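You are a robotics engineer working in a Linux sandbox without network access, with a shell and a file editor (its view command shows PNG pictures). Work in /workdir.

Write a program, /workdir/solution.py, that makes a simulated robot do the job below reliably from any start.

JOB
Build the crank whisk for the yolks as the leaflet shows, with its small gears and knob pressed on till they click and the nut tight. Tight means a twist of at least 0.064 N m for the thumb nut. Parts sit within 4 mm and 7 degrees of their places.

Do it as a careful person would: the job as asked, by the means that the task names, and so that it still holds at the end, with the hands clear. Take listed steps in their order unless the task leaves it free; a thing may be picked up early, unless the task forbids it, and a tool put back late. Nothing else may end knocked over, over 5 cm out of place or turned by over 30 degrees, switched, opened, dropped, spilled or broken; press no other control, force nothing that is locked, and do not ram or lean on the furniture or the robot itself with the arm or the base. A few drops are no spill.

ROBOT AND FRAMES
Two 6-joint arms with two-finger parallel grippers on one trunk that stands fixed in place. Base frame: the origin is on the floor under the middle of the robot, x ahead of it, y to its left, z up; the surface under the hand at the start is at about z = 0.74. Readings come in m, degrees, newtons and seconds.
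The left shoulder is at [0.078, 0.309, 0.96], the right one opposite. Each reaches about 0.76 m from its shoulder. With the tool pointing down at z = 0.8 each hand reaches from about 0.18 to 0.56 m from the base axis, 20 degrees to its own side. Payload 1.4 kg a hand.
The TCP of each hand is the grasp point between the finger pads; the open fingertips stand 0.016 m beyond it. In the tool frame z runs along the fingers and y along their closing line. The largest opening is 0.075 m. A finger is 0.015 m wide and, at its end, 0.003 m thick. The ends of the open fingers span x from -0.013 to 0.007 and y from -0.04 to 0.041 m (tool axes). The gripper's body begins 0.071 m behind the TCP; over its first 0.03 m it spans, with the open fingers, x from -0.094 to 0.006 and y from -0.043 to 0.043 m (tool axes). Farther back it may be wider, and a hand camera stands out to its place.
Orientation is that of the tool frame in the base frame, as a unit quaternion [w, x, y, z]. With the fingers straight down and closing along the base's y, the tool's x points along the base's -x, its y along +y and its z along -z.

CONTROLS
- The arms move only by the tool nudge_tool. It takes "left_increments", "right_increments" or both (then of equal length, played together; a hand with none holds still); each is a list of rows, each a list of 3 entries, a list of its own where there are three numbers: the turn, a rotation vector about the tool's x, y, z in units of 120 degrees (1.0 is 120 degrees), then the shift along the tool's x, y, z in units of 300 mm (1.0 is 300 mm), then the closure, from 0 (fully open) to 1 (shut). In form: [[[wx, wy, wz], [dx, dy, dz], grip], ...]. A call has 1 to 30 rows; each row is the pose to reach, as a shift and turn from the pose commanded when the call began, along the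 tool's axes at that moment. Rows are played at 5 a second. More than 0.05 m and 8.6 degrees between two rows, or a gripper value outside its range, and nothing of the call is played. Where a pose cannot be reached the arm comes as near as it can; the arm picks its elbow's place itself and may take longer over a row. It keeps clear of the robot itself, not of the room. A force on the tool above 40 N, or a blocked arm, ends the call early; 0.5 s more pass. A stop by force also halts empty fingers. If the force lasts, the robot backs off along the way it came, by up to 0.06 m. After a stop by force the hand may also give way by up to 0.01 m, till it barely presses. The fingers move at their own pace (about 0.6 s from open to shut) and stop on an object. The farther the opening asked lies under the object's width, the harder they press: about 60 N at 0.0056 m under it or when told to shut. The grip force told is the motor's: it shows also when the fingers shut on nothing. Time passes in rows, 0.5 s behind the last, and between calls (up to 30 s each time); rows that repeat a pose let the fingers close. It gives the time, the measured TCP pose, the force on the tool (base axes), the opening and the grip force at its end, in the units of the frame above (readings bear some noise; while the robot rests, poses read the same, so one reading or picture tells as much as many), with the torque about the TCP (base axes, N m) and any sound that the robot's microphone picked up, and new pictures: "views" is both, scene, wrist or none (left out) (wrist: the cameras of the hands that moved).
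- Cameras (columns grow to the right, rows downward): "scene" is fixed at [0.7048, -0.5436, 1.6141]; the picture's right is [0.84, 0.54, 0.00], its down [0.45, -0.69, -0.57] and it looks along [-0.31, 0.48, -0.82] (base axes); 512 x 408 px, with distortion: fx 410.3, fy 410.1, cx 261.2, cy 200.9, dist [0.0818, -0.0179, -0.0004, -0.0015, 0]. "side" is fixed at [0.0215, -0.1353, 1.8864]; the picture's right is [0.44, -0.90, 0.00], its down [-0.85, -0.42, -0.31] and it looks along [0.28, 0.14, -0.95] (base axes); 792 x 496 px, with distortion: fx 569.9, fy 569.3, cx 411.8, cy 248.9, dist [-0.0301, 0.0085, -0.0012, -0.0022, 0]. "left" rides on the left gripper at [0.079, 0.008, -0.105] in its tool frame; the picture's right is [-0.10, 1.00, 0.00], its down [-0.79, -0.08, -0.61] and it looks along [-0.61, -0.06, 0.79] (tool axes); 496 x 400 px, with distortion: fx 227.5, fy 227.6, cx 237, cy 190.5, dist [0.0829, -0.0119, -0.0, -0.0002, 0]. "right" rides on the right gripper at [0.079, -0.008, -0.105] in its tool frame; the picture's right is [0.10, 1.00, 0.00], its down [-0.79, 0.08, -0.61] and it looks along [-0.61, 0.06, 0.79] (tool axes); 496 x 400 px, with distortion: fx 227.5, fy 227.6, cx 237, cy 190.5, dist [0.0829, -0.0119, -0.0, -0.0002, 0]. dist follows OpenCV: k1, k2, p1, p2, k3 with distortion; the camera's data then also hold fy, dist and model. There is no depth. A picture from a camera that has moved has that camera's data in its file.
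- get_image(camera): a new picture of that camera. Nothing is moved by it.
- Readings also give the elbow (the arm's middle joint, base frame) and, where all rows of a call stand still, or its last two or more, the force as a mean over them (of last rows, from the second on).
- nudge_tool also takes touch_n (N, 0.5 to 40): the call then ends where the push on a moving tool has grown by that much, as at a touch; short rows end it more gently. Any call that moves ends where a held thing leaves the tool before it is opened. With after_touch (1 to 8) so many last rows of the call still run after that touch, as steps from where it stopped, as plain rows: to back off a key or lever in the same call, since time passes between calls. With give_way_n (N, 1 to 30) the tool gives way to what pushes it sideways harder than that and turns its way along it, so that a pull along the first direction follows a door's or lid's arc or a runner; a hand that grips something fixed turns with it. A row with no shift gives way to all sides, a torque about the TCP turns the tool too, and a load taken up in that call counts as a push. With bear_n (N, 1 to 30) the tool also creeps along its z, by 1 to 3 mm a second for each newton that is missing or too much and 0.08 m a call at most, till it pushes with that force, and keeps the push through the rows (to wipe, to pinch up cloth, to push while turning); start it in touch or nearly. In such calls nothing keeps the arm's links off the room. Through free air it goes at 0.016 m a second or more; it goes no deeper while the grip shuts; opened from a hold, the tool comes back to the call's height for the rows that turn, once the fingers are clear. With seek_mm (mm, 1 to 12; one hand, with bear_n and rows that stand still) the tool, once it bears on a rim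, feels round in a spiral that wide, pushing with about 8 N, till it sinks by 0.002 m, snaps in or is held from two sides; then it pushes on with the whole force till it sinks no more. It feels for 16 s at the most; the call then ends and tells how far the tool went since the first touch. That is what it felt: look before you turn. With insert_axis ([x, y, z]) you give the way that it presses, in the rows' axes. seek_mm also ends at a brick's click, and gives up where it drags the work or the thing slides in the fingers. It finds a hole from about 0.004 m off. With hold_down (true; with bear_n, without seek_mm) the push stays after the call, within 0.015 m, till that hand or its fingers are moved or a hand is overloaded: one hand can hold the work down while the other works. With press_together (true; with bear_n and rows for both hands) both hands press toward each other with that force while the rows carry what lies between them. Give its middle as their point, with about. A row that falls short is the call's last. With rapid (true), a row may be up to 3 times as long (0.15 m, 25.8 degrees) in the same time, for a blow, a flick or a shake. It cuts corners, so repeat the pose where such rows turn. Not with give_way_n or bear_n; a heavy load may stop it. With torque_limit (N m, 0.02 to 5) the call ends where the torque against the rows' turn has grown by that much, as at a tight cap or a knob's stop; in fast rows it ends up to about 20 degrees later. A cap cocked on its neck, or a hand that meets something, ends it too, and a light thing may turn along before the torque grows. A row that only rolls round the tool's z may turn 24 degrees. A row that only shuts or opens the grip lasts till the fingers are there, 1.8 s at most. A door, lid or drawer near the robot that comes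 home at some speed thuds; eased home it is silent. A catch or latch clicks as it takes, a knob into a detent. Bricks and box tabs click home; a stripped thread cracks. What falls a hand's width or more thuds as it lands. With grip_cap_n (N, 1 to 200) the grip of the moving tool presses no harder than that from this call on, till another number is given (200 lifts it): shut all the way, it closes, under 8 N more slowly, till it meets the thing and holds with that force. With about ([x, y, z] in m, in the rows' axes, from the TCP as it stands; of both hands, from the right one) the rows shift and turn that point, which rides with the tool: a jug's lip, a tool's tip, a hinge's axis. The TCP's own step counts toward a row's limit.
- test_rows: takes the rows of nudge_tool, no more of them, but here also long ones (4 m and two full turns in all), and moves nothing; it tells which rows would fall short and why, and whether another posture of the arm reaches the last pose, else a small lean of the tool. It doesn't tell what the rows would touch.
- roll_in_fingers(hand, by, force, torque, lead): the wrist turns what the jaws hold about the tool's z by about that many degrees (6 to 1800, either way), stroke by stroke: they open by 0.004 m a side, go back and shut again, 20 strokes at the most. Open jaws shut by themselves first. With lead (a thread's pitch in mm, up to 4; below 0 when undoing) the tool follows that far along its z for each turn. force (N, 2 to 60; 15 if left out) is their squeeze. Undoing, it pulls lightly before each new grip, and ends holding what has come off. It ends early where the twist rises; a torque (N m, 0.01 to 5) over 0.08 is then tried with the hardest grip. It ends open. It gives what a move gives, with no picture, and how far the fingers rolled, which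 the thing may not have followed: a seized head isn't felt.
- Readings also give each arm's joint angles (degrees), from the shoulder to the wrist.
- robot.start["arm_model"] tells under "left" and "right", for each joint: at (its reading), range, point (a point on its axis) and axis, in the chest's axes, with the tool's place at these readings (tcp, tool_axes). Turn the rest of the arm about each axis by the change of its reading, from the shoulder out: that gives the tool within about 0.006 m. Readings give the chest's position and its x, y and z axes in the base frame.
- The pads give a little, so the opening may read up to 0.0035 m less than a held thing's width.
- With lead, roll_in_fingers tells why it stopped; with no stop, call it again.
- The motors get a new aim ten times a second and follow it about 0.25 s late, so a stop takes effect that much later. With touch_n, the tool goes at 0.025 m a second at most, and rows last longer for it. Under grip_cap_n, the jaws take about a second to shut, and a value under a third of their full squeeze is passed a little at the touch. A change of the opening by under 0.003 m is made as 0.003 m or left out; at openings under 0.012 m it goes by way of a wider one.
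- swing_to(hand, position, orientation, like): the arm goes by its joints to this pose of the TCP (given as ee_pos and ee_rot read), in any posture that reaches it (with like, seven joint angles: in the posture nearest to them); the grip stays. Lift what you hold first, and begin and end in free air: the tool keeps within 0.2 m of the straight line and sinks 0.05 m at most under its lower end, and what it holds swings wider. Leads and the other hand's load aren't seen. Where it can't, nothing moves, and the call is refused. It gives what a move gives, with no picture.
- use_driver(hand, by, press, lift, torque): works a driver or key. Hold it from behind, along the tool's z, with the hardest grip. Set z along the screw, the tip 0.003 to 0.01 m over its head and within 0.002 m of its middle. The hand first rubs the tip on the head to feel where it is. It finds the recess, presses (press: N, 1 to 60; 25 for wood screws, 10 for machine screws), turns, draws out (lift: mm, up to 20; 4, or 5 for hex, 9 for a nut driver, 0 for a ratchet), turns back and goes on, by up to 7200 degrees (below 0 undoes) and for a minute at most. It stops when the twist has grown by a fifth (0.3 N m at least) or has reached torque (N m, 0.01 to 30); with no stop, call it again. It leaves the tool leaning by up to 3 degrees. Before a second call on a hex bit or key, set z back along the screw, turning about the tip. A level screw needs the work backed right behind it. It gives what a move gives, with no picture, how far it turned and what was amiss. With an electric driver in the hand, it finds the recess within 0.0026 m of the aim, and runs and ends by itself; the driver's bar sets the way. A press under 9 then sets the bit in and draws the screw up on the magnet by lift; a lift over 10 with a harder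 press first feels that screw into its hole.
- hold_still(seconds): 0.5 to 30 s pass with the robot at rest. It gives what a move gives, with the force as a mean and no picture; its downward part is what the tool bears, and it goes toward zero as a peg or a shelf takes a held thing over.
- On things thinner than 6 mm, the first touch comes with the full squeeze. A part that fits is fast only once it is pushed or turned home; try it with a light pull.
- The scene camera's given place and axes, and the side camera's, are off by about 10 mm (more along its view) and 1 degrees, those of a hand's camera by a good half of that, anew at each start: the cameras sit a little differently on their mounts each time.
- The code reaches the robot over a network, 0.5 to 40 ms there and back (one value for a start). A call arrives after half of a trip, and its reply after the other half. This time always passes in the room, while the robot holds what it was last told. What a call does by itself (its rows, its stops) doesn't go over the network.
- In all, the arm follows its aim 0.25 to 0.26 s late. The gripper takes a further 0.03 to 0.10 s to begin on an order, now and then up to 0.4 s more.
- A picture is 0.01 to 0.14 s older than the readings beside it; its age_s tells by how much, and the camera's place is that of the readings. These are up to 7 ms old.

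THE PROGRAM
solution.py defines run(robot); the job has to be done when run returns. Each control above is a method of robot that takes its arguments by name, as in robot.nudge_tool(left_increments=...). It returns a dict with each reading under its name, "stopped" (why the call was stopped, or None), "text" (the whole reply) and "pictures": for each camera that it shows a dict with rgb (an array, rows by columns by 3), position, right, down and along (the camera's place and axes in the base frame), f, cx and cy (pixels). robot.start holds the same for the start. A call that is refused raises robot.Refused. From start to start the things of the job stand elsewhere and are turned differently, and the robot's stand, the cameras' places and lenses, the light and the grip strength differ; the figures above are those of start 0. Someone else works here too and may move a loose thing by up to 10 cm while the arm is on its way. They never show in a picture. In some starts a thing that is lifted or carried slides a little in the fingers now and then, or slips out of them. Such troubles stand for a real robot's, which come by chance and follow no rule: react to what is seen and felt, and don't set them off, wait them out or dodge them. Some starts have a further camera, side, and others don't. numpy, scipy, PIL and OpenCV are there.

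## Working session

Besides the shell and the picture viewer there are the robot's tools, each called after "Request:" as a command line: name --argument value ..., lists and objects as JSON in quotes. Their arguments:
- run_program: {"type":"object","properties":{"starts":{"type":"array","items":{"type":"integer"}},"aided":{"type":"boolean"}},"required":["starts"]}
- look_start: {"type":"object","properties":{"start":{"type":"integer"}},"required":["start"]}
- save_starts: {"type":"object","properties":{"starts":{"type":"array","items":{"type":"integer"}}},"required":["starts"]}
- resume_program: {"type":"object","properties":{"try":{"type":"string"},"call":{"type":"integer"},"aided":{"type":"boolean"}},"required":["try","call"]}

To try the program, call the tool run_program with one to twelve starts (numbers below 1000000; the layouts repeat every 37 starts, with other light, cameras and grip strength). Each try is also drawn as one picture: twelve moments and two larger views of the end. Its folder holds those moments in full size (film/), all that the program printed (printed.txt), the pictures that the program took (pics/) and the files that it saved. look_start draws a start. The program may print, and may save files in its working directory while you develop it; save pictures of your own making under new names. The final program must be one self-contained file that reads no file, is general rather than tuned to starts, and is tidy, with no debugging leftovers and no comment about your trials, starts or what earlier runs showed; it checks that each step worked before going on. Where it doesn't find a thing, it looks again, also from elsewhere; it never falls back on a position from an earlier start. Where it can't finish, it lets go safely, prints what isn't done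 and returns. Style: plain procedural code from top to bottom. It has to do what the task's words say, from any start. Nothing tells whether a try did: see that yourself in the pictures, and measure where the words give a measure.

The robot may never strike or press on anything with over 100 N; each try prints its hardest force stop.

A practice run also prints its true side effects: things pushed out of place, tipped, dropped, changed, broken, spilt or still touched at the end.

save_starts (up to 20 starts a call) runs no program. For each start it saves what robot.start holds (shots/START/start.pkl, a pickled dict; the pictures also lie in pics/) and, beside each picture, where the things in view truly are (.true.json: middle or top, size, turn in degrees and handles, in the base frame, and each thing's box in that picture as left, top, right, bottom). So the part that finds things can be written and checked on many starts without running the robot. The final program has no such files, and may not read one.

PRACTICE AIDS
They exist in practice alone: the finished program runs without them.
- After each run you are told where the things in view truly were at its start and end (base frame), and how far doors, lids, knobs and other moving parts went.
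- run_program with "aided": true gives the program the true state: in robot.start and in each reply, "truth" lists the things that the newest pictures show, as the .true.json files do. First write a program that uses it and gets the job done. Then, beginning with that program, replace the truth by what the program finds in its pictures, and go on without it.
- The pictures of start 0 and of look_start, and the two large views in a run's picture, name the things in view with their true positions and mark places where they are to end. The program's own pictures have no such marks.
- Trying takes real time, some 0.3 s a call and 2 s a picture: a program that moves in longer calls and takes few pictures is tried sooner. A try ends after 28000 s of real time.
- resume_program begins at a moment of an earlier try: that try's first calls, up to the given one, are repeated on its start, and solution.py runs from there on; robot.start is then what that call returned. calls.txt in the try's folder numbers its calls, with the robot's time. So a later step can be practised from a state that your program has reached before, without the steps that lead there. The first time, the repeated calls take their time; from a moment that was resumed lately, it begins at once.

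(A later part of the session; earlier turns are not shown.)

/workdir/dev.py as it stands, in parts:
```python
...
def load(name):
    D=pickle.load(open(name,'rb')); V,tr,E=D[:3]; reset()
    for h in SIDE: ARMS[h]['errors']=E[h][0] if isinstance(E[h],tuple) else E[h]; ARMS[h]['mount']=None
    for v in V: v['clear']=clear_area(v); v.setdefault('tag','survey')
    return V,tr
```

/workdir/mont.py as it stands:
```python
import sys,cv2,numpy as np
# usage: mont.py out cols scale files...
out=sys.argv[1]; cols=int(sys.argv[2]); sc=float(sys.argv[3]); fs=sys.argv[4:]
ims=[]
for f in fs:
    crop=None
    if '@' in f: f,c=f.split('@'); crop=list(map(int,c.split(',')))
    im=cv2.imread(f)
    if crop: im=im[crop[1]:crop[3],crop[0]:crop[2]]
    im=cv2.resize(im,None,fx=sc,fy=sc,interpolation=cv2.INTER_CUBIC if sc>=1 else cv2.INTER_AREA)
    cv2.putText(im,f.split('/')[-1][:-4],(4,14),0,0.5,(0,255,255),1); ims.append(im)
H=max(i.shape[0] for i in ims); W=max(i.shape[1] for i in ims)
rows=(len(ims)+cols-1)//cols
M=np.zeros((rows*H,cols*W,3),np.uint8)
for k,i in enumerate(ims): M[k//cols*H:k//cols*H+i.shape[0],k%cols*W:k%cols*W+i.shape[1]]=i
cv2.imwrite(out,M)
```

```bash
cd /workdir && cat > nutlog.py <<'E'
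import sys,re
for r in sys.argv[1:]:
    out=[]
    for l in open(f'runs/{r}/log.txt'):
        w=l.split()
        if w[2:3]==['turn']:
            out.append(f"{int(w[3])+int(w[5])-int(w[4])}@{w[5]}:{w[6]}{'S' if 'stopped' in l else ''}" if int(w[3])>1650 else '')
        elif w[2:3]==['twists']: 
            t=eval(l.split('twists')[1]); out.append('(%.2f)'%(sum(t)/len(t)))
    print(r,' '.join(o for o in out if o)[:1800])
E
python3 nutlog.py 025_start{4,5,6,7,3}; grep -h 'nut' runs/025_start6/log.txt | cut -c1-200 | tail -22
```

```text
025_start4 1770@-75:0.03 1830@-15:0.03 1855@10:0.04 1915@-135:0.02 1975@-75:0.04 2035@-15:0.03 2060@10:0.03 2120@-135:0.05 2157@-98:0.04S 2167@-88:0.1S 2168@-87:0.18S (0.09) 2169@-86:0.09S 2172@-83:0.16 (0.16)
025_start5 1750@110:0.02 1810@170:0.06 1835@195:0.07 1895@50:0.12 (0.04) 1955@110:0.03 2015@170:0.04 2040@195:-0.01 2100@50:0.07 2158@108:0.1S 2161@111:0.26 (0.20)
025_start6 1685@60:0.04 1745@55:0.0 1750@60:0.06 1810@55:0.05 1815@60:0.05 1875@55:0.04 1880@60:0.04 1940@55:0.04 1945@60:0.04 2005@55:0.02 2010@60:0.07 2070@55:0.07 2075@60:0.02 2135@55:0.04 2140@60:0.03 2169@24:0.05S 2176@31:0.06S 2177@32:0.02S 2178@33:0.08S 2179@34:0.11S (0.06) 2180@35:0.05S 2181@36:0.08S 2182@37:0.06S 2182@37:0.06S 2183@38:0.07S 2184@39:0.02S 2185@40:0.08S 2186@41:0.0S 2186@41:0.04S 2187@42:0.07S 2188@43:0.07S 2188@43:0.14S (0.09) 2189@44:0.15S (0.10) 2190@45:0.12S (0.09) 2190@45:0.13S (0.07) 2191@46:0.11S (0.10) 2191@46:0.15S (0.12) 2191@46:0.15S (0.12) 2192@47:0.12S (0.09) 2192@47:0.16S (0.12) 2192@47:0.16S (0.12) 2193@48:0.14S (0.14) 2193@48:0.08S 2194@49:0.12S (0.10) 2194@49:0.13S (0.12) 2194@49:0.07S 2195@50:0.03S 2196@51:0.05S 2196@51:0.12S (0.10) 2197@52:0.1S 2197@52:0.14S (0.14) 2197@52:0.01S 2198@53:0.14S (0.13) 2198@53:0.08S 2199@54:0.04S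 2199@54:0.1S 2200@55:0.15S (0.12) 2200@55:0.13S (0.11) 2200@55:0.14S (0.12) 2200@55:0.17S (0.14) 2201@56:0.16S (0.11) 2201@56:0.11S (0.11) 2201@56:0.07S 2201@56:0.17S (0.14) 2202@57:0.16S (0.13) 2202@57:0.11S (0.12) 2202@57:0.14S (0.10) 2202@57:0.14S (0.12) 2202@57:0.14S (0.10) 2202@57:0.1S 2203@58:0.14S (0.12) 2205@60:0.23 (0.25)
025_start7 1770@-75:0.08 1830@-15:-0.01 1855@10:0.0 1915@-135:0.03 1975@-75:0.03 2035@-15:0.01 2060@10:0.04 2120@-135:0.0 2161@-94:0.05S 2162@-93:0.06S 2164@-91:0.05S 2164@-91:0.08S 2165@-90:0.02S 2167@-88:0.01S 2168@-87:0.07S 2169@-86:0.06S 2170@-85:0.06S 2170@-85:0.07S 2171@-84:0.03S 2172@-83:0.06S 2172@-83:0.06S 2172@-83:0.06S 2173@-82:0.03S 2173@-82:0.09S 2173@-82:0.11S (0.13) 2173@-82:0.13S (0.14) 2173@-82:0.07S 2174@-81:0.05S 2174@-81:0.08S 2174@-81:0.08S 2174@-81:0.07S 2174@-81:0.06S 2174@-81:0.07S 2174@-81:0.03S 2175@-80:0.14S (0.09) 2175@-80:0.04S 2175@-80:0.09S 2175@-80:0.17S (0.10) 2175@-80:0.06S 2175@-80:0.09S 2176@-79:0.15S (0.11) 2176@-79:0.11S (0.12) 2176@-79:0.01S 2176@-79:0.06S 2176@-79:0.09S 2176@-79:0.14S (0.11) 2176@-79:0.07S 2177@-78:0.04S 2177@-78:0.08S 2177@-78:0.15S (0.12) 2177@-78:0.18S (0.12) 2178@-77:0.07S 2178@-77:0.06S 2178@-77:0.05S 2178@-77:0.07S 2178@-77:0.1S 2179@-76:0.05S 2179@-76:0.09S 2179@-76:0.11S (0.11) 2179@-76:0.11S (0.11) 2179@-76:0.02S 2180@-75:0.04S 2180@-75:0.04S 2180@-75:0.03S 2180@-75:0.07S 2180@-75:0.14S (0.11) 2180@-75:0.02S 2180@-75:0.11S (0.11) 2180@-75:0.04S 2181@-74:0.14S (0.10) 2181@-74:0.07S 2181@-74:0.12S (0.10) 2181@-74:0.04S 2181@-74:0.14S (0.11) 2181@-74:0.1S 2182@-73:0.1S 2182@-73:0.16S (0.11) 2182@-73:0.07S 2182@-73:0.08S 2182@-73:0.05S 2182@-73:0.07S 2182@-73:0.1S 2183@-72:0.12S (0.11) 2182@-73:0.11S (0.10) 2182@-73:0.13S (0.12) 2182@-73:0.1S 2182@-73:0.11S (0.10) 2182@-73:0.13S (0.09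) 2183@-72:0.11S (0.10) 2183@-72:0.08S 2183@-72:0.11S (0.11) 2183@-72:0.13S (0.11) 2183@-72:0.04S 2183@-72:0.1S 2183@-72:0.06S 2184@-71:0.06S 2184@-71:0.1S 2184@-71:0.06S 2184@-71:0.11S (0.10) 2184@-71:0.1S 2184@-71:0.15S (0.11) 2184@-71:0.16S (0.10) 2184@-71:0.1S 2184@-71:0.1S 2184@-71:0.19S (0.11) 2185@-70:0.01S 2185@-70:0.11S (0.07) 2185
025_start3 1755@-135:0.02 1815@-75:0.04 1875@-15:0.08 1905@15:0.07 1965@-135:0.0 2025@-75:0.03 2085@-15:0.03 2115@15:0.04 2162@-148:0.04S 2163@-147:0.08S 2164@-146:0.05S 2164@-146:0.07S 2165@-145:0.09S 2166@-144:0.08S 2166@-144:0.07S 2167@-143:0.05S 2168@-142:0.1S 2169@-141:0.1S 2170@-140:0.16S (0.12) 2170@-140:0.19S (0.12) 2171@-139:0.13S (0.12) 2171@-139:0.15S (0.10) 2171@-139:0.09S 2172@-138:0.08S 2172@-138:0.15S (0.13) 2172@-138:0.14S (0.10) 2173@-137:0.14S (0.10) 2173@-137:0.11S (0.09) 2173@-137:0.09S 2174@-136:0.13S (0.10) 2174@-136:0.14S (0.10) 2174@-136:0.15S (0.10) 2174@-136:0.15S (0.12) 2175@-135:0.12S (0.12) 2175@-135:0.13S (0.10) 2175@-135:0.11S (0.08) 2176@-134:0.06S 2177@-133:0.05S 2177@-133:0.08S 2178@-132:0.04S 2178@-132:0.15S (0.09) 2179@-131:0.09S 2179@-131:0.15S (0.07) 2180@-130:0.07S 2180@-130:0.08S 2181@-129:0.06S 2181@-129:0.07S 2182@-128:0.1S 2182@-128:0.09S 2182@-128:0.11S (0.09) 2182@-128:0.07S 2183@-127:0.12S (0.11) 2183@-127:0.14S (0.10) 2183@-127:0.11S (0.10) 2183@-127:0.1S 2184@-126:0.12S (0.11) 2184@-126:0.07S 2184@-126:0.1S 2184@-126:0.16S (0.09) 2185@-125:0.12S (0.10) 2185@-125:0.11S (0.08) 2185@-125:0.1S 2185@-125:0.07S 2186@-124:0.05S 2186@-124:0.15S (0.10) 2187@-123:0.11S (0.08) 2187@-123:0.14S (0.10) 2187@-123:0.09S 2187@-123:0.09S 2187@-123:0.07S 2188@-122:0.11S (0.11) 2188@-122:0.09S 2188@-122:0.12S (0.11) 2188@-122:0.13S (0.09) 2188@-122:0.13S (0.08) 2189@-121:0.15S (0.10) 2189@-121:0.08S 2189@-121:0.05S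 2190@-120:0.1S 2190@-120:0.12S (0.10) 2191@-119:0.06S 2191@-119:0.06S 2192@-118:0.05S 2192@-118:0.09S 2192@-118:0.1S 2193@-117:0.13S (0.09) 2193@-117:0.13S (0.11) 2193@-117:0.13S (0.11) 2193@-117:0.11S (0.09) 2194@-116:0.07S 2194@-116:0.06S 2195@-115:0.05S 2195@-115:0.0S 2196@-114:0.09S 2196@-114:0.1S 2196@-114:0.08S 2197@-113:0.09S 2197@-113
[784 230s] CHECKPOINT before nut
[789 231s] inspect nut [0.71, 0.71] trust 1.216 moved [-0.18  0.16 -0.06] tilt 0.002
[789 233s] plan nut right direct inf cost 7.03 lean 18 take 0.66 own 1.775 stage
[792 233s] hover nut 1.234 [ 0.15 -0.   -0.3 ]
[800 233s] gripped nut gap 23.1 59.0 off [1.03 0.18 0.91]
[803 233s] put nut [ 1.03  1.67 23.26] gap 23.1
[810 234s] inspect nut [-0.06, 0.76] trust 1.299 moved [  1.52   0.5  -23.31] tilt 0.01
[810 236s] plan nut left direct 5.065 cost 5.065 lean 0 take 1.95 own 1.142 
[813 236s] hover nut 1.15 [ 0.11  0.16 -0.25]
[821 237s] gripped nut gap 23.3 58.9 off [-0.01 -0.24 -0.73]
[828 238s]   hold nut 0.989 [-0.81 -0.27  0.69 -0.36 -0.46 -0.77]
[831 238s] CHECKPOINT over nut
[834 238s]   hold nut 1.059 [ 0.05  0.26 -0.35  0.28  0.26  0.  ]
[846 239s]   hold nut 0.99 [-0.05 -0.19  0.06  1.02 -0.21  0.  ]
[1377 243s] check nut 1.11 [4.96 0.85 0.74 0.  ]
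[1381 243s] check nut 1.158 [5.56 0.26 0.58 0.  ]
[1387 244s] check nut 1.001 [4.63 0.47 0.88 0.  ]
[1498 263s] JUDGE ('beate', -23, -13, 57, 8, 5) ('beate', 18, -18, 56, -52, 4) ('lid', -26, 7, 117, -14, 0) ('gear', 5, 25, 119, 1, 0) ('cover', 1, -1, 110, -14, 0) ('arm', 12, 1, 138, -76, 2) ('gear'
```

```bash
cd /workdir && cat > tr.py <<'E'
import sys,glob,gzip,pickle
r,pat=sys.argv[1],sys.argv[2]; names=sys.argv[3:]
for f in sorted(glob.glob(f'runs/{r}/s*{pat}*.pgz')):
    V,items,things,table,tr=pickle.load(gzip.open(f))
    print(f.split('/')[-1][:-4],[(t['name'].split()[-1][:4],*[round(1000*c,1) for c in t['centre']],t['yaw'],t['tilt']) for t in tr if any(n in t['name'] for n in names)])
E
for s in 3 4 5 6 7; do echo == $s; python3 tr.py 025_start$s nut 'beating' 'gear lid' thumb | grep 'seat\|check' | sed -n '3,4p'; done
```

```text
== 3
s0822_seatnut [('bowl', 451.0, 208.0, 784.0, 154.0, 0), ('lid', 476.0, 197.0, 857.0, 156.0, 0), ('nut', 442.0, 187.0, 910.0, 172.0, 3)]
s0826_seatnut [('bowl', 451.0, 208.0, 784.0, 154.0, 0), ('lid', 476.0, 197.0, 857.0, 156.0, 0), ('nut', 442.0, 188.0, 910.0, 172.0, 5)]
== 4
s0649_seatnut [('bowl', 333.0, -150.0, 794.0, 7.0, 0), ('lid', 307.0, -151.0, 868.0, 4.0, 1), ('nut', 332.0, -124.0, 910.0, 104.0, 1)]
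s0794_checknut [('bowl', 334.0, -149.0, 794.0, 6.0, 0), ('lid', 306.0, -148.0, 867.0, -3.0, 0), ('nut', 334.0, -124.0, 903.0, 97.0, 0)]
== 5
s0703_seatnut [('bowl', 413.0, 52.0, 784.0, 101.0, 0), ('lid', 418.0, 27.0, 857.0, 101.0, 0), ('nut', 388.0, 48.0, 909.0, 143.0, 1)]
s0715_seatnut [('bowl', 413.0, 52.0, 784.0, 101.0, 0), ('lid', 419.0, 26.0, 858.0, 101.0, 0), ('nut', 390.0, 48.0, 900.0, 143.0, 0)]
== 6
s0846_seatnut [('bowl', 449.0, 165.0, 784.0, 151.0, 0), ('lid', 472.0, 151.0, 857.0, 151.0, 0), ('nut', 436.0, 142.0, 899.0, -109.0, 0)]
s1377_checknut [('bowl', 454.0, 164.0, 784.0, 144.0, 0), ('lid', 471.0, 143.0, 857.0, 130.0, 0), ('nut', 435.0, 147.0, 893.0, -131.0, 0)]
== 7
s0995_seatnut [('bowl', 406.0, 132.0, 784.0, 152.0, 0), ('lid', 429.0, 119.0, 857.0, 152.0, 0), ('nut', 394.0, 109.0, 899.0, 68.0, 0)]
s1522_checknut [('bowl', 408.0, 129.0, 784.0, 148.0, 0), ('lid', 422.0, 107.0, 857.0, 123.0, 0), ('nut', 386.0, 116.0, 893.0, 38.0, 0)]
```

```bash
cd /workdir && W=210 ./L 025_start3 100 | head -24; echo; W=210 ./L 025_start7 100 | head -20; echo; W=210 ./L 025_start6 320 | head -14
```

```text
== 025_start3
[100 99s] CHECKPOINT survey
[105 101s] inspect bowl [0.55, 0.55] trust 1.293 moved [-0.62 -0.8 0.1 ] tilt 0.109
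[108 102s] hover bowl 1.252 [-0.11 0.23 0.39]
[113 102s] gripped bowl gap 4.8 53.1 off [0.39 0.71 0.38]
[118 102s] put bowl [2.72 0.51 1.63] gap 4.8
[127 108s] inspect bowl [0.37, 0.47] trust 1.122 moved [0.97 -3.32 -1.25] tilt 0.169
[127 108s] CHECKPOINT before beater
[131 109s] inspect beater [0.41, 0.54] trust 1.355 moved [2.27 1.52 -1.67] tilt 95.424
[131 112s] plan beater left direct inf cost 9.857 lean 96 take 0.449 own 4.969 stage
[134 112s] hover beater 1.397 [0.68 0.52 -0.17]
[139 112s] gripped beater gap 14.4 52.4 off [0.21 0.27 -0.01]
[139 112s] TROUBLE the beater is not in the fingers ['attempt', 'fit_part', 'fetch', 'pick']
[151 115s] seek 0.17 []
[155 116s] inspect beater [0.43, 0.51] trust 1.264 moved [-0.6 -0.82 0.32] tilt 93.432
[155 118s] plan beater left direct inf cost 9.331 lean 108 take 0.793 own 4.787 stage
[159 118s] hover beater 1.005 [0.19 0.06 -0.17]
[164 118s] gripped beater gap 4.8 53.1 off [0.61 -0.22 0.77]
[168 118s] held up at 0.006 [2.49 -0.5 14.36]
[168 118s] put beater [2.49 -0.5 14.36] gap 4.5
[174 120s] inspect beater [0.18, 0.49] trust 0.566 moved [6.15 -6.28 -14.62] tilt 105.531
[186 123s] seek 0.17 []
[190 124s] inspect beater [0.53] trust 1.297 moved [-0.06 -1.74 0.3 ] tilt 106.089
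[190 125s] plan beater left direct 7.013 cost 7.013 lean 78 take 2.116 own 3.584 

== 025_start7
[100 38s] survey 48 0.231
[101 98s] CHECKPOINT survey
[107 100s] inspect bowl [0.5, 0.57] trust 1.335 moved [-0.24 -0.46 0.07] tilt 0.048
[111 101s] hover bowl 1.127 [-0.11 0.16 0.09]
[117 101s] gripped bowl gap 4.5 52.2 off [1.82 -0.24 -0.22]
[122 101s] put bowl [-1.2 0.74 0.84] gap 4.5
[128 107s] inspect bowl [0.46, 0.55] trust 1.264 moved [0.13 -1.53 -0.02] tilt 0.131
[128 107s] CHECKPOINT before beater
[133 108s] inspect beater [0.45, 0.44] trust 1.124 moved [-0.69 1.28 0.5 ] tilt 105.316
[133 110s] plan beater right direct 5.056 cost 5.056 lean 78 take 0.799 own 3.584 
[136 110s] hover beater 1.55 [0.15 -0.3 -0.41]
[141 110s] gripped beater gap 4.3 52.1 off [-0.07 -0.36 1.42]
[142 110s] > nudge stopped in row 4 (right hand): the held thing left the tool; the commanded pose is now the measured one
[142 110s] TROUBLE the beater is not in the fingers ['attempt', 'fit_part', 'fetch', 'pick']
[151 112s] seek 0.17 []
[155 113s] inspect beater [0.46, 0.42] trust 1.147 moved [1.71 -0.08 0.34] tilt 104.768
[155 114s] plan beater right direct 5.55 cost 5.55 lean 78 take 1.508 own 3.561 
[158 114s] hover beater 1.491 [-0.15 0.23 -0.54]
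[164 114s] gripped beater gap 4.1 51.8 off [0.02 0.01 0.87]

== 025_start6
[322 159s] hover beater 1.467 [0.23 0.01 -0.42]
[327 159s] gripped beater gap 4.4 58.9 off [-0.62 -0.05 -0.74]
[333 159s] put beater [-0.44 -0.24 -1.04] gap 4.4
[339 161s] inspect beater [0.43, 0.42] trust 1.063 moved [-1.98 3.47 1.49] tilt 104.327
[339 162s] plan beater left direct 6.142 cost 6.142 lean 78 take 1.686 own 3.584 
[343 162s] hover beater 1.028 [0.26 -0.28 -0.19]
[349 162s] gripped beater gap 0.0 40.3 off [2.3 -0.08 2.58]
[349 162s] TROUBLE the beater is not in the fingers ['attempt', 'fit_part', 'fetch', 'pick']
[363 165s] seek 0.17 []
[367 166s] inspect beater [0.38, 0.38] trust 0.956 moved [2.21 -1.45 -0.07] tilt 105.029
[367 167s] plan beater left direct 5.798 cost 5.798 lean 78 take 1.342 own 3.584 
[371 167s] hover beater 0.939 [0.38 0.5 -0.17]
[376 167s] gripped beater gap 4.4 59.2 off [0.15 -0.86 0.16]
```

```bash
cd /workdir && python3 mont.py tmp/a.png 2 0.8 runs/025_start6/s0343*.jpg runs/025_start6/s0371*.jpg runs/025_start7/s0136*.jpg runs/025_start3/s0134*.jpg && python3 tr.py 025_start6 '03[3-7]?_*beater' 'wire' 'board' | cut -c1-330; grep -h 'gripped\|plan' runs/025_start*/log.txt | grep beater | paste - - | awk '{print $5,$11,"take",$13,"own",$15,$0}' | sed 's/\[[0-9]* [0-9]*s\] plan.*gap/gap/'
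```

```text
s0339_inspectbeater [('beat', 546.0, 320.0, 755.0, -174.0, 105), ('beat', 438.0, 189.0, 796.0, 101.0, 0), ('boar', 594.0, 508.0, 753.0, -92.0, 0), ('boar', 568.0, -50.0, 745.0, -90.0, 0)]
s0343_hoverbeater [('beat', 546.0, 320.0, 755.0, -174.0, 105), ('beat', 438.0, 189.0, 796.0, 101.0, 0), ('boar', 594.0, 508.0, 753.0, -92.0, 0), ('boar', 568.0, -50.0, 745.0, -90.0, 0)]
s0367_inspectbeater [('beat', 552.0, 317.0, 755.0, -179.0, 105), ('beat', 438.0, 189.0, 796.0, 101.0, 0), ('boar', 594.0, 508.0, 753.0, -92.0, 0), ('boar', 568.0, -50.0, 745.0, -90.0, 0)]
s0371_hoverbeater [('beat', 552.0, 317.0, 755.0, -179.0, 105), ('beat', 438.0, 189.0, 796.0, 101.0, 0), ('boar', 594.0, 508.0, 753.0, -92.0, 0), ('boar', 568.0, -50.0, 745.0, -90.0, 0)]
left 78 take 1.233 own 3.584 gap 4.5 59.8 off [-0.65  0.02 -1.16]
left 108 take 0.895 own 4.787 gap 4.8 60.3 off [0.29 0.36 0.9 ]
left 72 take 0.961 own 3.491 gap 4.5 59.9 off [-1.27  1.57 -0.3 ]
left 96 take 0.449 own 4.969 gap 14.4 52.4 off [ 0.21  0.27 -0.01]
left 108 take 0.793 own 4.787 gap 4.8 53.1 off [ 0.61 -0.22  0.77]
left 78 take 2.116 own 3.584 gap 4.5 52.9 off [ 0.23 -0.16  0.57]
right 72 take 1.226 own 3.491 gap 4.5 52.9 off [0.54 0.25 0.83]
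left -84 take 0.552 own 3.174 gap 4.4 60.0 off [ 0.67 -0.18  0.94]
left 72 take 0.997 own 2.831 gap 4.7 60.1 off [ 0.66 -0.05  0.96]
left 72 take 3.209 own 3.491 gap 4.7 60.1 off [-0.   -0.61  0.37]
left 84 take 1.34 own 3.557 gap 4.6 57.9 off [-0.92  0.72 -0.86]
left 72 take 1.287 own 2.831 gap 4.4 58.4 off [-0.18  0.17  0.38]
left -78 take 0.449 own 2.937 gap 4.6 58.0 off [-0.6   0.24 -1.3 ]
left 78 take 2.92 own 3.584 gap 4.6 57.5 off [-1.1  -0.39  0.15]
left -90 take 1.602 own 3.465 gap 4.6 58.8 off [-1.   -0.67 -0.4 ]
left -60 take 0.552 own 2.479 gap 4.4 59.3 off [1.57 1.06 2.55]
left 78 take 2.414 own 3.561 gap 4.2 59.1 off [-0.14 -0.4   0.21]
left 108 take 1.824 own 5.253 gap 4.4 59.2 off [ 0.82 -0.48 -0.24]
left -60 take 0.754 own 2.704 gap 4.4 59.2 off [-0.35 -1.26 -0.95]
left 72 take 3.502 own 3.262 gap 4.4 58.6 off [ 0.03 -0.08 -0.  ]
left -120 take 5.794 own 5.402 gap 4.4 58.9 off [-0.62 -0.05 -0.74]
left 78 take 1.686 own 3.584 gap 0.0 40.3 off [ 2.3  -0.08  2.58]
left 78 take 1.342 own 3.584 gap 4.4 59.2 off [ 0.15 -0.86  0.16]
right 78 take 0.799 own 3.584 gap 4.3 52.1 off [-0.07 -0.36  1.42]
right 78 take 1.508 own 3.561 gap 4.1 51.8 off [0.02 0.01 0.87]
left -60 take 0.672 own 2.479 gap 4.7 51.4 off [ 0.03 -0.7   1.13]
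right 72 take 0.88 own 3.262 gap 4.3 51.9 off [-0.3   0.6   1.68]
```

View /workdir/tmp/a.png

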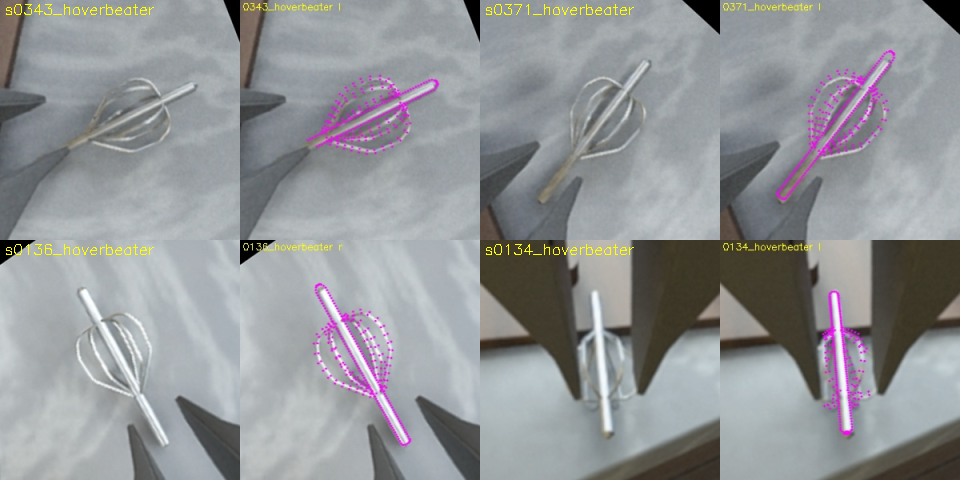

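```bash
cd /workdir && grep -B3 'held up' runs/025_start*/log.txt | grep -v '  base\|CHECK\|^--' | sed 's/runs.025_start//; s/.log.txt//' | cut -c1-150; python3 - <<'E'
import glob,re,numpy as np
for f in sorted(glob.glob('runs/025_start*/log.txt')):
    L=[re.findall(r'off \[(.*)\]',l)[0].split() for l in open(f) if 'gripped' in l]
    a=np.array(L,float); print(f[5:16],len(a),a.mean(0).round(2),a.std(0).round(2),np.abs(a).max(0))
E
```

```text
2-[109 110s] inspect bowl [0.5, 0.52] trust 1.216 moved [-0.74  0.53  0.1 ] tilt 0.071
2-[113 111s] hover bowl 1.341 [0.07 0.12 0.16]
2-[121 111s] gripped bowl gap 5.9 60.5 off [-3.09  1.44 -1.25]
2:[127 111s] held up at -0.001 [-1.33  0.55  4.54]
3-[155 118s] plan beater left direct inf cost 9.331 lean 108 take 0.793 own 4.787 stage
3-[159 118s] hover beater 1.005 [ 0.19  0.06 -0.17]
3-[164 118s] gripped beater gap 4.8 53.1 off [ 0.61 -0.22  0.77]
3:[168 118s] held up at 0.006 [ 2.49 -0.5  14.36]
3-[630 182s] gripped cover gap 32.6 53.2 off [ 0.23 -0.21  0.09]
3-[635 182s]   hold cover 1.292 [ 0.46 -1.28 -2.   -0.4   2.25 -0.3 ]
3:[642 183s] held up at 0.022 [-3.39 16.01 45.84]
3-[642 183s] TROUBLE something is in the way of the cover ['attempt', 'fit_part', 'line_up']
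3:[648 183s] held up at 0.02 [ 4.75  3.38 26.32]
3-[711 191s] inspect crank [0.66] trust 1.385 moved [-0.98 -0.71 -0.03] tilt 0.048
3-[711 193s] plan crank left direct 3.355 cost 3.355 lean 42 take 0.687 own 2.191 
3-[714 193s] hover crank 1.506 [ 0.21  0.08 -0.04]
3:[718 193s] held up at 0 [ 1.57 -1.03  4.07]
4-[148 95s] inspect bowl [0.47, 0.48] trust 1.117 moved [ 0.35  0.32 -0.07] tilt 0.101
4-[151 96s] hover bowl 1.08 [-0.52 -0.38 -0.39]
4-[156 96s] gripped bowl gap 5.2 59.9 off [ 0.62 -1.17 -0.86]
4:[161 96s] held up at -0.001 [-0.27  0.22  4.5 ]
5-[107 113s] inspect bowl [0.51, 0.52] trust 1.216 moved [-0.75 -0.04 -0.  ] tilt 0.084
5-[111 114s] hover bowl 1.243 [ 0.05  0.2  -0.08]
5-[116 114s] gripped bowl gap 6.3 57.6 off [ 3.86 -3.    1.61]
5:[122 114s] held up at -0.001 [ 1.83 -1.93  4.27]
5-[365 166s] inspect small gear [0.61, 0.62] trust 2.499 moved [-0.28  0.09  0.02] tilt 0.045
5-[365 167s] plan small gear right direct 5.454 cost 5.454 lean 18 take 1.872 own 2.154 
5-[368 168s] hover small gear 1.628 [ 0.36 -0.07  0.11]
5:[369 168s] held up at 0.025 [ 1.78  0.27 29.93]
5-[479 181s] inspect drive gear [0.43, 0.48] trust 1.61 moved [-0.47 -0.14  0.77] tilt 15.973
5-[479 183s] plan drive gear right direct 2.497 cost 2.497 lean 42 take 0.538 own 1.562 
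5-[482 183s] hover drive gear 1.786 [ 0.41  0.06 -0.  ]
5:[489 183s] held up at 0 [ 1.26 -0.25  3.06]
5-[889 222s] insert (17, 17.9) (13, 13.7) (9, 11.4) (5, 10.9) (1, 10.9) (-99, 0.3) error [ 2.97 -0.15  1.23  0.  ]
5-[897 223s] check knob 1.531 [1.7  0.36 1.93 0.  ]
5:[905 223s] held up at -0.003 [ 0.7  -0.27  0.44]
6-[155 119s] plan beater left direct inf cost 12.88 lean -60 take 0.552 own 2.479 stage
6-[159 119s] hover beater 1.197 [ 0.66  0.59 -0.04]
6-[167 120s] gripped beater gap 4.4 59.3 off [1.57 1.06 2.55]
6:[172 120s] held up at -0.001 [ 1.82 -0.5   3.04]
6-[550 200s] inspect small gear [0.54, 0.54] trust 2.216 moved [ 0.03  0.23 -0.05] tilt 0.014
6-[550 201s] plan small gear left direct 5.686 cost 5.686 lean 48 take 1.089 own 3.683 
6-[554 202s] hover small gear 1.237 [ 0.19  0.   -0.38]
6:[556 202s] held up at 0.008 [ 0.77 -1.07 11.07]
6-[789 233s] plan nut right direct inf cost 7.03 lean 18 take 0.66 own 1.775 stage
6-[792 233s] hover nut 1.234 [ 0.15 -0.   -0.3 ]
6-[800 233s] gripped nut gap 23.1 59.0 off [1.03 0.18 0.91]
6:[803 233s] held up at 0.02 [ 1.03  1.67 23.26]
7-[210 120s] plan beater left direct inf cost 6.488 lean -60 take 0.672 own 2.479 stage
7-[214 120s] hover beater 1.508 [ 0.85 -0.62 -0.41]
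7-[219 120s] gripped beater gap 4.7 51.4 off [ 0.03 -0.7   1.13]
7:[224 120s] held up at -0.001 [-0.36 -1.19  2.75]
025_start2/ 7 [-0.5   0.28 -0.1 ] [1.26 0.84 1.03] [3.09 1.57 1.68]
025_start3/ 16 [ 0.26  0.09 -0.2 ] [0.41 0.39 1.  ] [1.26 0.9  2.77]
025_start4/ 12 [ 0.36 -0.22  0.51] [0.75 0.5  0.99] [1.71 1.17 2.16]
025_start5/ 14 [ 0.24 -0.14  0.08] [1.23 0.87 0.98] [3.86 3.   2.03]
025_start6/ 21 [ 0.37 -0.23  0.47] [0.78 0.63 1.11] [2.3  1.34 2.58]
025_start7/ 16 [ 0.03 -0.1   0.59] [0.75 0.5  0.93] [1.82 1.47 2.18]
```

```bash
cd /workdir && W=170 ./L 025_start3 400 | grep -v '  base' | head -22; W=170 ./L 025_start3 620 | head -14; ls runs/025_start3/s06[2-4]*.jpg runs/025_start3/s04[0-4]*.jpg | tr '\n' ' '
```

```text
== 025_start3
[401 155s] base lid 1.035 [-1.15 -0.5 -0.03 0.02 0.05 1.04] [[-0.0, -0.0, -0.1], [-0.0, -0.3, 0.0]]
[401 155s] hold small gear 1.732 [-0.07 -0.1 -0.35 -0.04 -0.09 0.31]
[401 155s] insert (10, 11.5) (6, 10.4) (2, 10.1) (-99, 10.4) (-99, 10.3) (-99, 10.0) (-99, 9.9) error [1.31 10.85 0.07 0. ]
[404 155s] base lid 0.999 [0.37 0.18 0.01 -0. -0.01 -0.01] [[0.1, -0.1, -0.0], [0.1, -0.2, -0.0]]
[404 155s] hold small gear 1.873 [0.04 -0.2 0.23 0.35 0.47 0.24]
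[404 155s] change [-0.57 -0.12 -0.23 0.5 0.34 -0.23]
[418 156s] base lid 1.063 [-0.58 0.07 0.03 -0. 0.02 0.04] [[-0.1, 0.0, 0.3], [0.1, -0.2, 0.1]]
[418 156s] hold small gear 1.825 [0.29 0.34 -0.59 -0.16 -0.5 0.35]
[418 156s] insert (10, 10.8) (6, 10.4) (2, 10.4) (-99, 10.4) (-99, 10.1) (-99, 10.0) (-99, 9.8) error [1.29 10.93 0.48 0. ]
[422 156s] base lid 1.033 [0.47 0.41 -0.03 0.01 -0. 0.13] [[-0.1, 0.1, 0.1], [0.1, -0.3, 0.0]]
[422 156s] hold small gear 1.94 [-0.39 -0.19 0.62 0.34 0.49 0.21]
[422 156s] change [-0.68 -0.77 -0.61 0.5 0.32 -0.33]
[427 157s] base lid 0.976 [0.28 0.02 -0.01 -0. -0. 0.02] [[0.1, -0.1, -0.2], [0.2, -0.2, -0.1]]
[427 157s] hold small gear 1.8 [-0.09 -0.26 0.2 0.15 -0.02 0.13]
[427 157s] change [-0.55 -0.09 -0.19 -0.01 0.16 -0.14]
[443 157s] base lid 1.046 [-0.21 -0.18 0.01 -0. 0.02 -0.9 ] [[-0.0, -0.0, -0.2], [0.2, -0.1, 0.0]]
[443 157s] hold small gear 1.956 [0.09 0.19 -0.68 -0.36 -0.63 0.33]
[443 158s] insert (6, 10.5) (2, 10.1) (-99, 10.3) (-99, 10.1) (-99, 9.9) (-99, 9.8) (-99, 9.7) error [0.85 11.03 0.94 0. ]
[443 158s] TROUBLE the small gear does not go into its seat ['attempt', 'fit_part']
[451 158s] put small gear [1.56 0.12 1.38] gap 20.8
[457 159s] inspect small gear [0.58, 0.58] trust 2.411 moved [-0.32 -0.95 -1.39] tilt 0.022
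== 025_start3
[621 178s] inspect cover [0.46, 0.47] trust 1.124 moved [0.32 -0.33 -2.04] tilt 1.574
[621 181s] plan cover right direct 3.169 cost 3.169 lean 48 take 0.435 own 2.253 
[624 182s] hover cover 0.738 [0.29 0.21 -0.03]
[630 182s] gripped cover gap 32.6 53.2 off [0.23 -0.21 0.09]
[635 182s] base lid 0.949 [0.32 0.62 0.03 -0.05 -0.1 -0.65] [[-0.1, -0.0, -0.3], [0.4, 0.1, -0.2]]
[635 182s] hold cover 1.292 [0.46 -1.28 -2. -0.4 2.25 -0.3 ]
[642 183s] held up at 0.022 [-3.39 16.01 45.84]
[642 183s] TROUBLE something is in the way of the cover ['attempt', 'fit_part', 'line_up']
[648 183s] held up at 0.02 [4.75 3.38 26.32]
[648 183s] put cover [4.75 3.38 26.32] gap 32.6
[655 186s] inspect cover [0.03, 0.52] trust 1.231 moved [-1.73 -1.54 -26.46] tilt 0.042
[655 186s] plan cover right direct 3.497 cost 3.497 lean 48 take 0.739 own 2.253 
[658 187s] hover cover 1.324 [0.27 -0.02 0.19]
runs/025_start3/s0401_seatsmallgear.jpg runs/025_start3/s0404_seatsmallgear.jpg runs/025_start3/s0418_seatsmallgear.jpg runs/025_start3/s0422_seatsmallgear.jpg runs/025_start3/s0427_seatsmallgear.jpg runs/025_start3/s0443_seatsmallgear.jpg runs/025_start3/s0621_inspectcover.jpg runs/025_start3/s0624_hovercover.jpg runs/025_start3/s0635_seatcover.jpg 
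```

```bash
cd /workdir && python3 mont.py tmp/a.png 1 1.0 runs/025_start3/s0418*.jpg runs/025_start3/s0635*.jpg; python3 tr.py 025_start3 '0[34]??_*[gl][ei][ad]*' 'wire' 'small' 'gear lid' 'beating' | cut -c1-330 | sed -n '3,5p;9,10p;15,16p;22,26p'; python3 tr.py 025_start3 '06[23]?_*' cover 'gear lid' drive; W=170 ./L 025_start3 480 | grep -v '  base' | head -12
```

```text
s0326_seatlid [('bowl', 451.0, 208.0, 784.0, 154.0, 0), ('beat', 439.0, 231.0, 796.0, 122.0, 0), ('beat', 475.0, 211.0, 796.0, 147.0, 3), ('lid', 474.0, 198.0, 899.0, 156.0, 2), ('gear', 526.0, 14.0, 748.0, 8.0, 0), ('gear', 467.0, -40.0, 758.0, -150.0, 0)]
s0334_seatlid [('bowl', 451.0, 208.0, 784.0, 154.0, 0), ('beat', 439.0, 231.0, 796.0, 122.0, 0), ('beat', 475.0, 211.0, 796.0, 147.0, 3), ('lid', 475.0, 196.0, 885.0, 155.0, 0), ('gear', 526.0, 14.0, 748.0, 8.0, 0), ('gear', 467.0, -40.0, 758.0, -150.0, 0)]
s0349_seatlid [('bowl', 451.0, 208.0, 784.0, 154.0, 0), ('beat', 439.0, 231.0, 796.0, 122.0, 1), ('beat', 477.0, 213.0, 796.0, 147.0, 0), ('lid', 476.0, 196.0, 858.0, 156.0, 0), ('gear', 526.0, 14.0, 748.0, 8.0, 0), ('gear', 467.0, -40.0, 758.0, -150.0, 0)]
s0375_seatsmallgear [('bowl', 451.0, 208.0, 784.0, 154.0, 0), ('beat', 439.0, 231.0, 796.0, 122.0, 0), ('beat', 477.0, 213.0, 796.0, 147.0, 0), ('lid', 476.0, 196.0, 857.0, 156.0, 0), ('gear', 526.0, 14.0, 748.0, 8.0, 0), ('gear', 437.0, 231.0, 870.0, -106.0, 1)]
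s0380_seatsmallgear [('bowl', 451.0, 208.0, 784.0, 154.0, 0), ('beat', 439.0, 231.0, 796.0, 122.0, 0), ('beat', 477.0, 213.0, 796.0, 147.0, 0), ('lid', 476.0, 196.0, 857.0, 156.0, 0), ('gear', 526.0, 14.0, 748.0, 8.0, 0), ('gear', 439.0, 233.0, 855.0, -106.0, 1)]
s0422_seatsmallgear [('bowl', 451.0, 208.0, 784.0, 154.0, 0), ('beat', 438.0, 231.0, 796.0, 121.0, 2), ('beat', 477.0, 214.0, 796.0, 147.0, 1), ('lid', 475.0, 198.0, 857.0, 157.0, 0), ('gear', 526.0, 14.0, 748.0, 8.0, 0), ('gear', 440.0, 233.0, 856.0, -107.0, 0)]
s0427_seatsmallgear [('bowl', 451.0, 208.0, 784.0, 154.0, 0), ('beat', 438.0, 231.0, 796.0, 121.0, 2), ('beat', 477.0, 214.0, 796.0, 147.0, 1), ('lid', 475.0, 198.0, 857.0, 157.0, 0), ('gear', 526.0, 14.0, 748.0, 8.0, 0), ('gear', 440.0, 234.0, 856.0, -107.0, 0)]
s0482_seatsmallgear [('bowl', 451.0, 208.0, 784.0, 154.0, 0), ('beat', 438.0, 232.0, 796.0, 121.0, 2), ('beat', 477.0, 213.0, 796.0, 147.0, 1), ('lid', 475.0, 197.0, 857.0, 156.0, 0), ('gear', 526.0, 14.0, 748.0, 8.0, 0), ('gear', 437.0, 230.0, 856.0, 125.0, 1)]
s0491_seatsmallgear [('bowl', 451.0, 208.0, 784.0, 154.0, 0), ('beat', 438.0, 231.0, 796.0, 121.0, 1), ('beat', 477.0, 213.0, 796.0, 147.0, 0), ('lid', 475.0, 197.0, 857.0, 156.0, 0), ('gear', 526.0, 14.0, 748.0, 8.0, 0), ('gear', 437.0, 230.0, 843.0, 124.0, 1)]
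s0621_inspectcover [('lid', 475.0, 196.0, 857.0, 156.0, 0), ('gear', 440.0, 184.0, 859.0, -156.0, 0), ('cove', 668.0, -64.0, 767.0, 109.0, 0)]
s0624_hovercover [('lid', 475.0, 196.0, 857.0, 156.0, 0), ('gear', 440.0, 184.0, 859.0, -156.0, 0), ('cove', 668.0, -64.0, 767.0, 109.0, 0)]
s0635_seatcover [('lid', 475.0, 196.0, 857.0, 156.0, 0), ('gear', 440.0, 184.0, 859.0, -156.0, 0), ('cove', 457.0, 202.0, 925.0, 153.0, 3)]
== 025_start3
[482 162s] base lid 1.106 [-0.66 -0.73 -0.03 -0.01 0.01 0.45] [[-0.0, 0.1, 0.3], [0.6, 0.8, -0.1]]
[482 162s] hold small gear 2.092 [0.21 0.2 -0.23 0.11 -0.17 0.1 ]
[482 163s] change [0.44 0.53 0.25 0.17 -0.14 -0.56]
[491 163s] base lid 1.035 [0.31 0.03 -0.13 0.07 0.11 0.31] [[-0.2, -0.2, -0.2], [0.0, 0.3, 0.1]]
[491 163s] hold small gear 1.734 [-0.15 -0.01 -0.41 0.56 -0.11 0.37]
[491 163s] insert (10, 11.7) (6, 6.4) (2, 3.0) (-2, 1.1) error [0.51 1.3 0.75 0. ]
[492 163s] press 8 [-1.2 0.97 -1.27]
[493 163s] press 13 [-2.14 1.64 -2.42]
[494 163s] press 17 [-3.26 1.44 -3.34]
[495 163s] > nudge heard: snap
[495 163s] press 21 [-3.2 1.54 -4.76]
```

View /workdir/tmp/a.png

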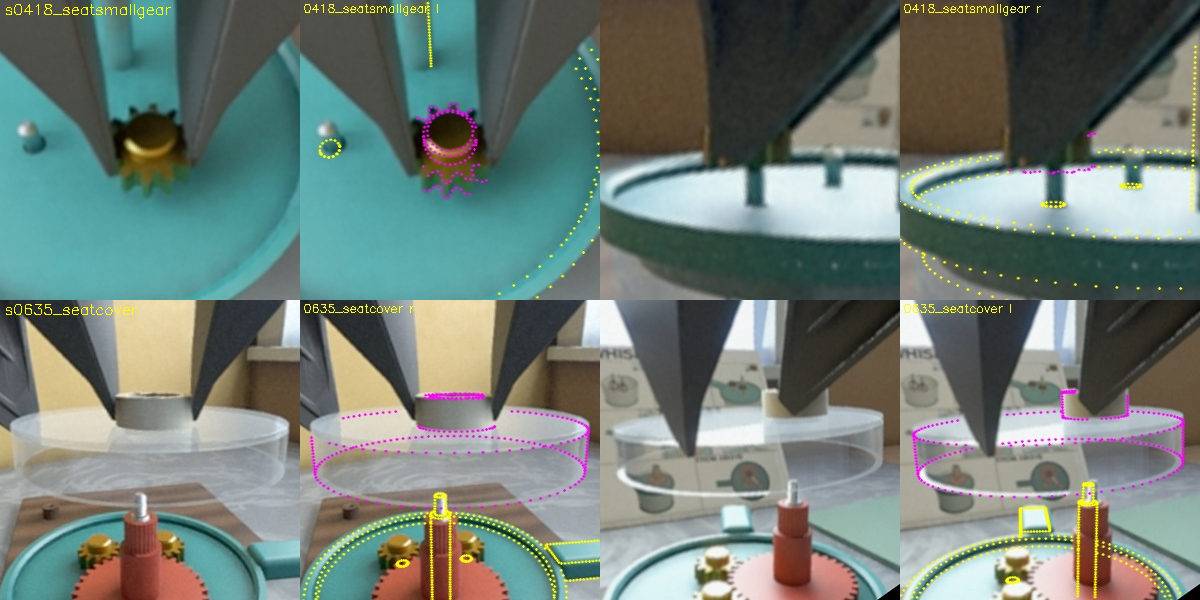

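```bash
cd /workdir && grep -n 'knob\|seek\|TROUBLE' runs/025_start3/log.txt | tail -32 | cut -d: -f2- | cut -c1-150 | head -22; python3 tr.py 025_start3 '*knob' knob | head -6; grep -c ' turn ' runs/025_start3/log.txt; cat src/c_fit.py | sed -n '95,236p'
```

```text
[1646 226s] hover knob 0.543 [-0.1   0.    0.13]
[1654 227s] gripped knob gap 23.0 53.0 off [0.23 0.13 0.89]
[1657 227s] TROUBLE the right arm was stopped on its way: stopped in row 13 (right hand): the held thing left the tool; the commanded pose is now the 
[1670 227s] seek 0.17 ['knob']
[1711 233s] seek 2 ['knob']
[1754 240s] seek 2 ['knob']
[1798 246s] seek 2 ['knob']
[1843 251s] seek 2 ['knob']
[1884 257s] seek 2 ['knob']
[1927 264s] seek 2 ['knob']
[1927 264s] TROUBLE no knob is to be seen ['attempt', 'fit_part', 'fetch', 'loose']
[1972 269s] seek 2 ['knob']
[2015 276s] seek 2 ['knob']
[2058 282s] seek 2 ['knob']
[2098 287s] seek 2 ['knob']
[2098 287s] TROUBLE no knob is to be seen ['attempt', 'fit_part', 'fetch', 'loose']
[2141 293s] seek 2 ['knob']
[2183 300s] seek 2 ['knob']
[2228 307s] seek 2 ['knob']
[2271 313s] seek 2 ['knob']
[2271 313s] TROUBLE no knob is to be seen ['attempt', 'fit_part', 'fetch', 'loose']
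[2313 320s] seek 2 ['knob']
s1624_inspectknob [('knob', 708.0, -412.0, 752.0, -60.0, 80)]
s1632_inspectknob [('knob', 708.0, -412.0, 752.0, -60.0, 80)]
s1643_inspectknob [('knob', 708.0, -412.0, 752.0, -60.0, 80)]
s1646_hoverknob [('knob', 708.0, -412.0, 752.0, -60.0, 80)]
223
    eye = view["camera"][:3, 3]
    own_eye = place(inverse(pose), eye)
    edges = [edge for solid in solids for edge in solid_edges(solid, own_eye, spacing)]
    points, tangents = (np.concatenate(column) for column in zip(*edges))
    sight = points[:, None] + unit(own_eye - points)[:, None] * MARCH[:, None]
    hidden = inside(solids, sight).any(1)
    for other, other_pose in covers:
        hidden[~hidden] = inside(other, place(inverse(other_pose) @ pose, sight[~hidden])).any(1)
    return place(pose, points[~hidden]), tangents[~hidden] @ pose[:3, :3].T


def edge_pixels(view, points, tangents):
    """Pixels of edge points and the edges' normals there."""
    spots = project(view, points)
    along = project(view, points + 1e-4 * tangents) - spots
    return spots, unit(along[..., ::-1] * (-1, 1) + 1e-9)


def edge_field(view, blur=0.0):
    """For each pixel its edge's direction, doubled in angle; the length tends to 1 at a clear edge."""
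    fields = view.setdefault("fields", {})
    if blur not in fields:
        if blur:
            fields[blur] = cv2.GaussianBlur(edge_field(view), (0, 0), blur)
        else:
            smooth = cv2.GaussianBlur(view["rgb"].astype(np.float32), (0, 0), 0.6)
            level = cv2.GaussianBlur(smooth.mean(-1), (0, 0), 2)[..., None] + 40
            gx, gy = (cv2.Sobel(smooth, -1, a, 1 - a, scale=0.125) / level for a in (1, 0))
            field = np.stack([(gx * gx - gy * gy).mean(-1), (2 * gx * gy).mean(-1)], -1)
            size = (gx * gx + gy * gy).mean(-1, keepdims=True)
            fields[blur] = field / (size + 0.025 ** 2) * view["clear"][..., None]
    return fields[blur]


def agreement(view, spots, normals, blur=0.0):
    field = sample(edge_field(view, blur), spots)
    nx, ny = normals[..., 0], normals[..., 1]
    return field[..., 0] * (nx * nx - ny * ny) + field[..., 1] * 2 * nx * ny


def support(solids, pose, views, covers=()):
    """How well the pictures show a part's edges at a pose, from 0 to 1."""
    total, count = 0.0, 20.0
    for view in views:
        spots, normals = edge_pixels(view, *part_edges(solids, pose, view, covers))
        total += agreement(view, spots, normals).sum()
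        count += sample(view["clear"], spots).sum()
    return total / count


def edge_misses(view, spots, normals, reach):
    """How far along their normals the edges in a picture lie from spots, and how sure that is."""
    offsets = np.arange(-reach - 2, reach + 2.01, 0.25)
    lines = spots[:, None] + normals[:, None] * offsets[:, None]
    along = normals[:, None, ::-1] * (-1, 1)
    colours = sum(sample(view["rgb"], lines + k * along).astype(np.float32) for k in (-1, 0, 1)) / 3
    rise = 4 * gaussian_filter1d(colours, 2.4, 1, order=1)[:, 7:-7]
    strength = np.sqrt((rise ** 2).mean(-1)) / (colours.mean((1, 2))[:, None] + 40)
    before, middle, after, offsets = strength[:, :-2], strength[:, 1:-1], strength[:, 2:], offsets[8:-8]
    merit = (middle >= before) * (middle > after) * middle / (middle + 0.05) * np.exp(-(offsets / reach) ** 2)
    pick = np.arange(len(spots)), merit.argmax(1)
    bend = np.minimum(before[pick] - 2 * middle[pick] + after[pick], -1e-6)
    miss = offsets[pick[1]] + np.clip(0.125 * (before[pick] - after[pick]) / bend, -0.125, 0.125)
    sure = (merit[pick] > 0) * middle[pick] ** 2 / (middle[pick] ** 2 + 0.03 ** 2)
    return miss, sure * (sample(view["clear"], spots + normals * miss[:, None]) > 0.99)


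def fit_pose(solids, pose, views, spread, covers=(), reaches=(4, 3, 2, 1.5, 1.5), expected=None):
    """Draw a part's edges onto those in the pictures.

    spread tells how far (mm and degrees, along and about the axes of the views' frame) it may be from expected.
    """
    expected = pose if expected is None else expected
    prior = np.diag((np.array(spread) * np.r_[[1e-3] * 3, [np.pi / 180] * 3]) ** -2.0)
    for reach in reaches:
        normal, slope = prior.copy(), prior @ twist_between(pose, expected)
        for view in views:
            points, tangents = part_edges(solids, pose, view, covers)
            spots, normals = edge_pixels(view, points, tangents)
            if len(spots) < 5:
                continue
            miss, sure = edge_misses(view, spots, normals, reach)
            shift = ((project(view, points[:, None] + 1e-5 * np.eye(3)) - spots[:, None]) * normals[:, None]).sum(-1)
            J = np.c_[shift / 1e-5, np.cross(points - pose[:3, 3], shift / 1e-5), normals]
            weight = 2 * sure / (1 + (2.5 * miss / reach) ** 2)
            H, g = J.T @ (J * weight[:, None]), J.T @ (miss * weight)
            shake = H[:6, 6:] @ np.linalg.inv(H[6:, 6:] + np.eye(2) / 0.4 ** 2)
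            normal += H[:6, :6] - shake @ H[6:, :6]
            slope += g[:6] - shake @ g[6:]
        pose = nudged(pose, np.linalg.solve(normal, slope))
    return pose


def twist_scores(solids, pose, views, covers=(), spacing=0.003):
    """A function that tells for many small twists of a pose how well the pictures show the part there."""
    seen = []
    for view in views:
        points, tangents = part_edges(solids, pose, view, covers, spacing)
        spots, normals = edge_pixels(view, points, tangents)
        shift = (project(view, points[:, None] + 1e-3 * np.eye(3)) - spots[:, None]) / 1e-3
        moves = np.concatenate([shift, np.cross((points - pose[:3, 3])[..., None], shift, axis=1)], 1)
        seen.append((view, spots[:, None], normals[:, None], moves))

    def scores(twists, blur):
        total, count = 0.0, 10.0
        for view, spots, normals, moves in seen:
            spots = spots + twists @ moves
            total = total + agreement(view, spots, normals, blur).sum(0)
            count = count + 0.7 * sample(view["clear"], spots).sum(0) + 0.3 * len(spots)
        return total / count

    return scores


def search_pose(solids, poses, views, shifts, blur, covers=()):
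    """Try each pose with each shift; returns the best shift of each pose as (score, pose), best first."""
    ranked = []
    for pose in poses:
        scores = twist_scores(solids, pose, views, covers)(np.c_[shifts, 0 * shifts], blur)
        ranked.append((scores.max(), shifted(pose, shifts[scores.argmax()])))
    return sorted(ranked, key=lambda entry: -entry[0])


def hunt_pose(solids, pose, views, spread, covers=(), pivot=None):
    """Narrow a cloud of poses down to the one that the pictures show best."""
    random = np.random.default_rng(0)
    lever = np.zeros(3) if pivot is None else pose[:3, 3] - pivot
    scale = np.array(spread) * np.r_[[1e-3] * 3, [np.pi / 180] * 3]
    scores = twist_scores(solids, pose, views, covers, 0.002)
    cloud = random.normal(size=(900, 6))
    for blur, keep, step in ((2.0, 60, 0.4), (1.0, 40, 0.25), (1.0, 30, 0.15), (0.0, 20, 0.1), (0.0, 10, 0.05),
                             (0.0, 1, 0)):
        twists = cloud * scale
        twists[:, :3] += np.cross(twists[:, 3:], lever)
        best = np.argsort(0.002 * (cloud ** 2).sum(1) - scores(twists, blur))[:keep]
        cloud = np.r_[cloud[best], cloud[random.choice(best, 300)] + step * random.normal(size=(300, 6))]
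    return nudged(pose, twists[best[0]])


def shift_grid(reach, step, heights=(0.0,)):
    axis = np.arange(-round(reach / step), round(reach / step) + 1) * step
    return np.array([(x, y, z) for x in axis for y in axis for z in heights if np.hypot(x, y) <= reach + step / 2])
```

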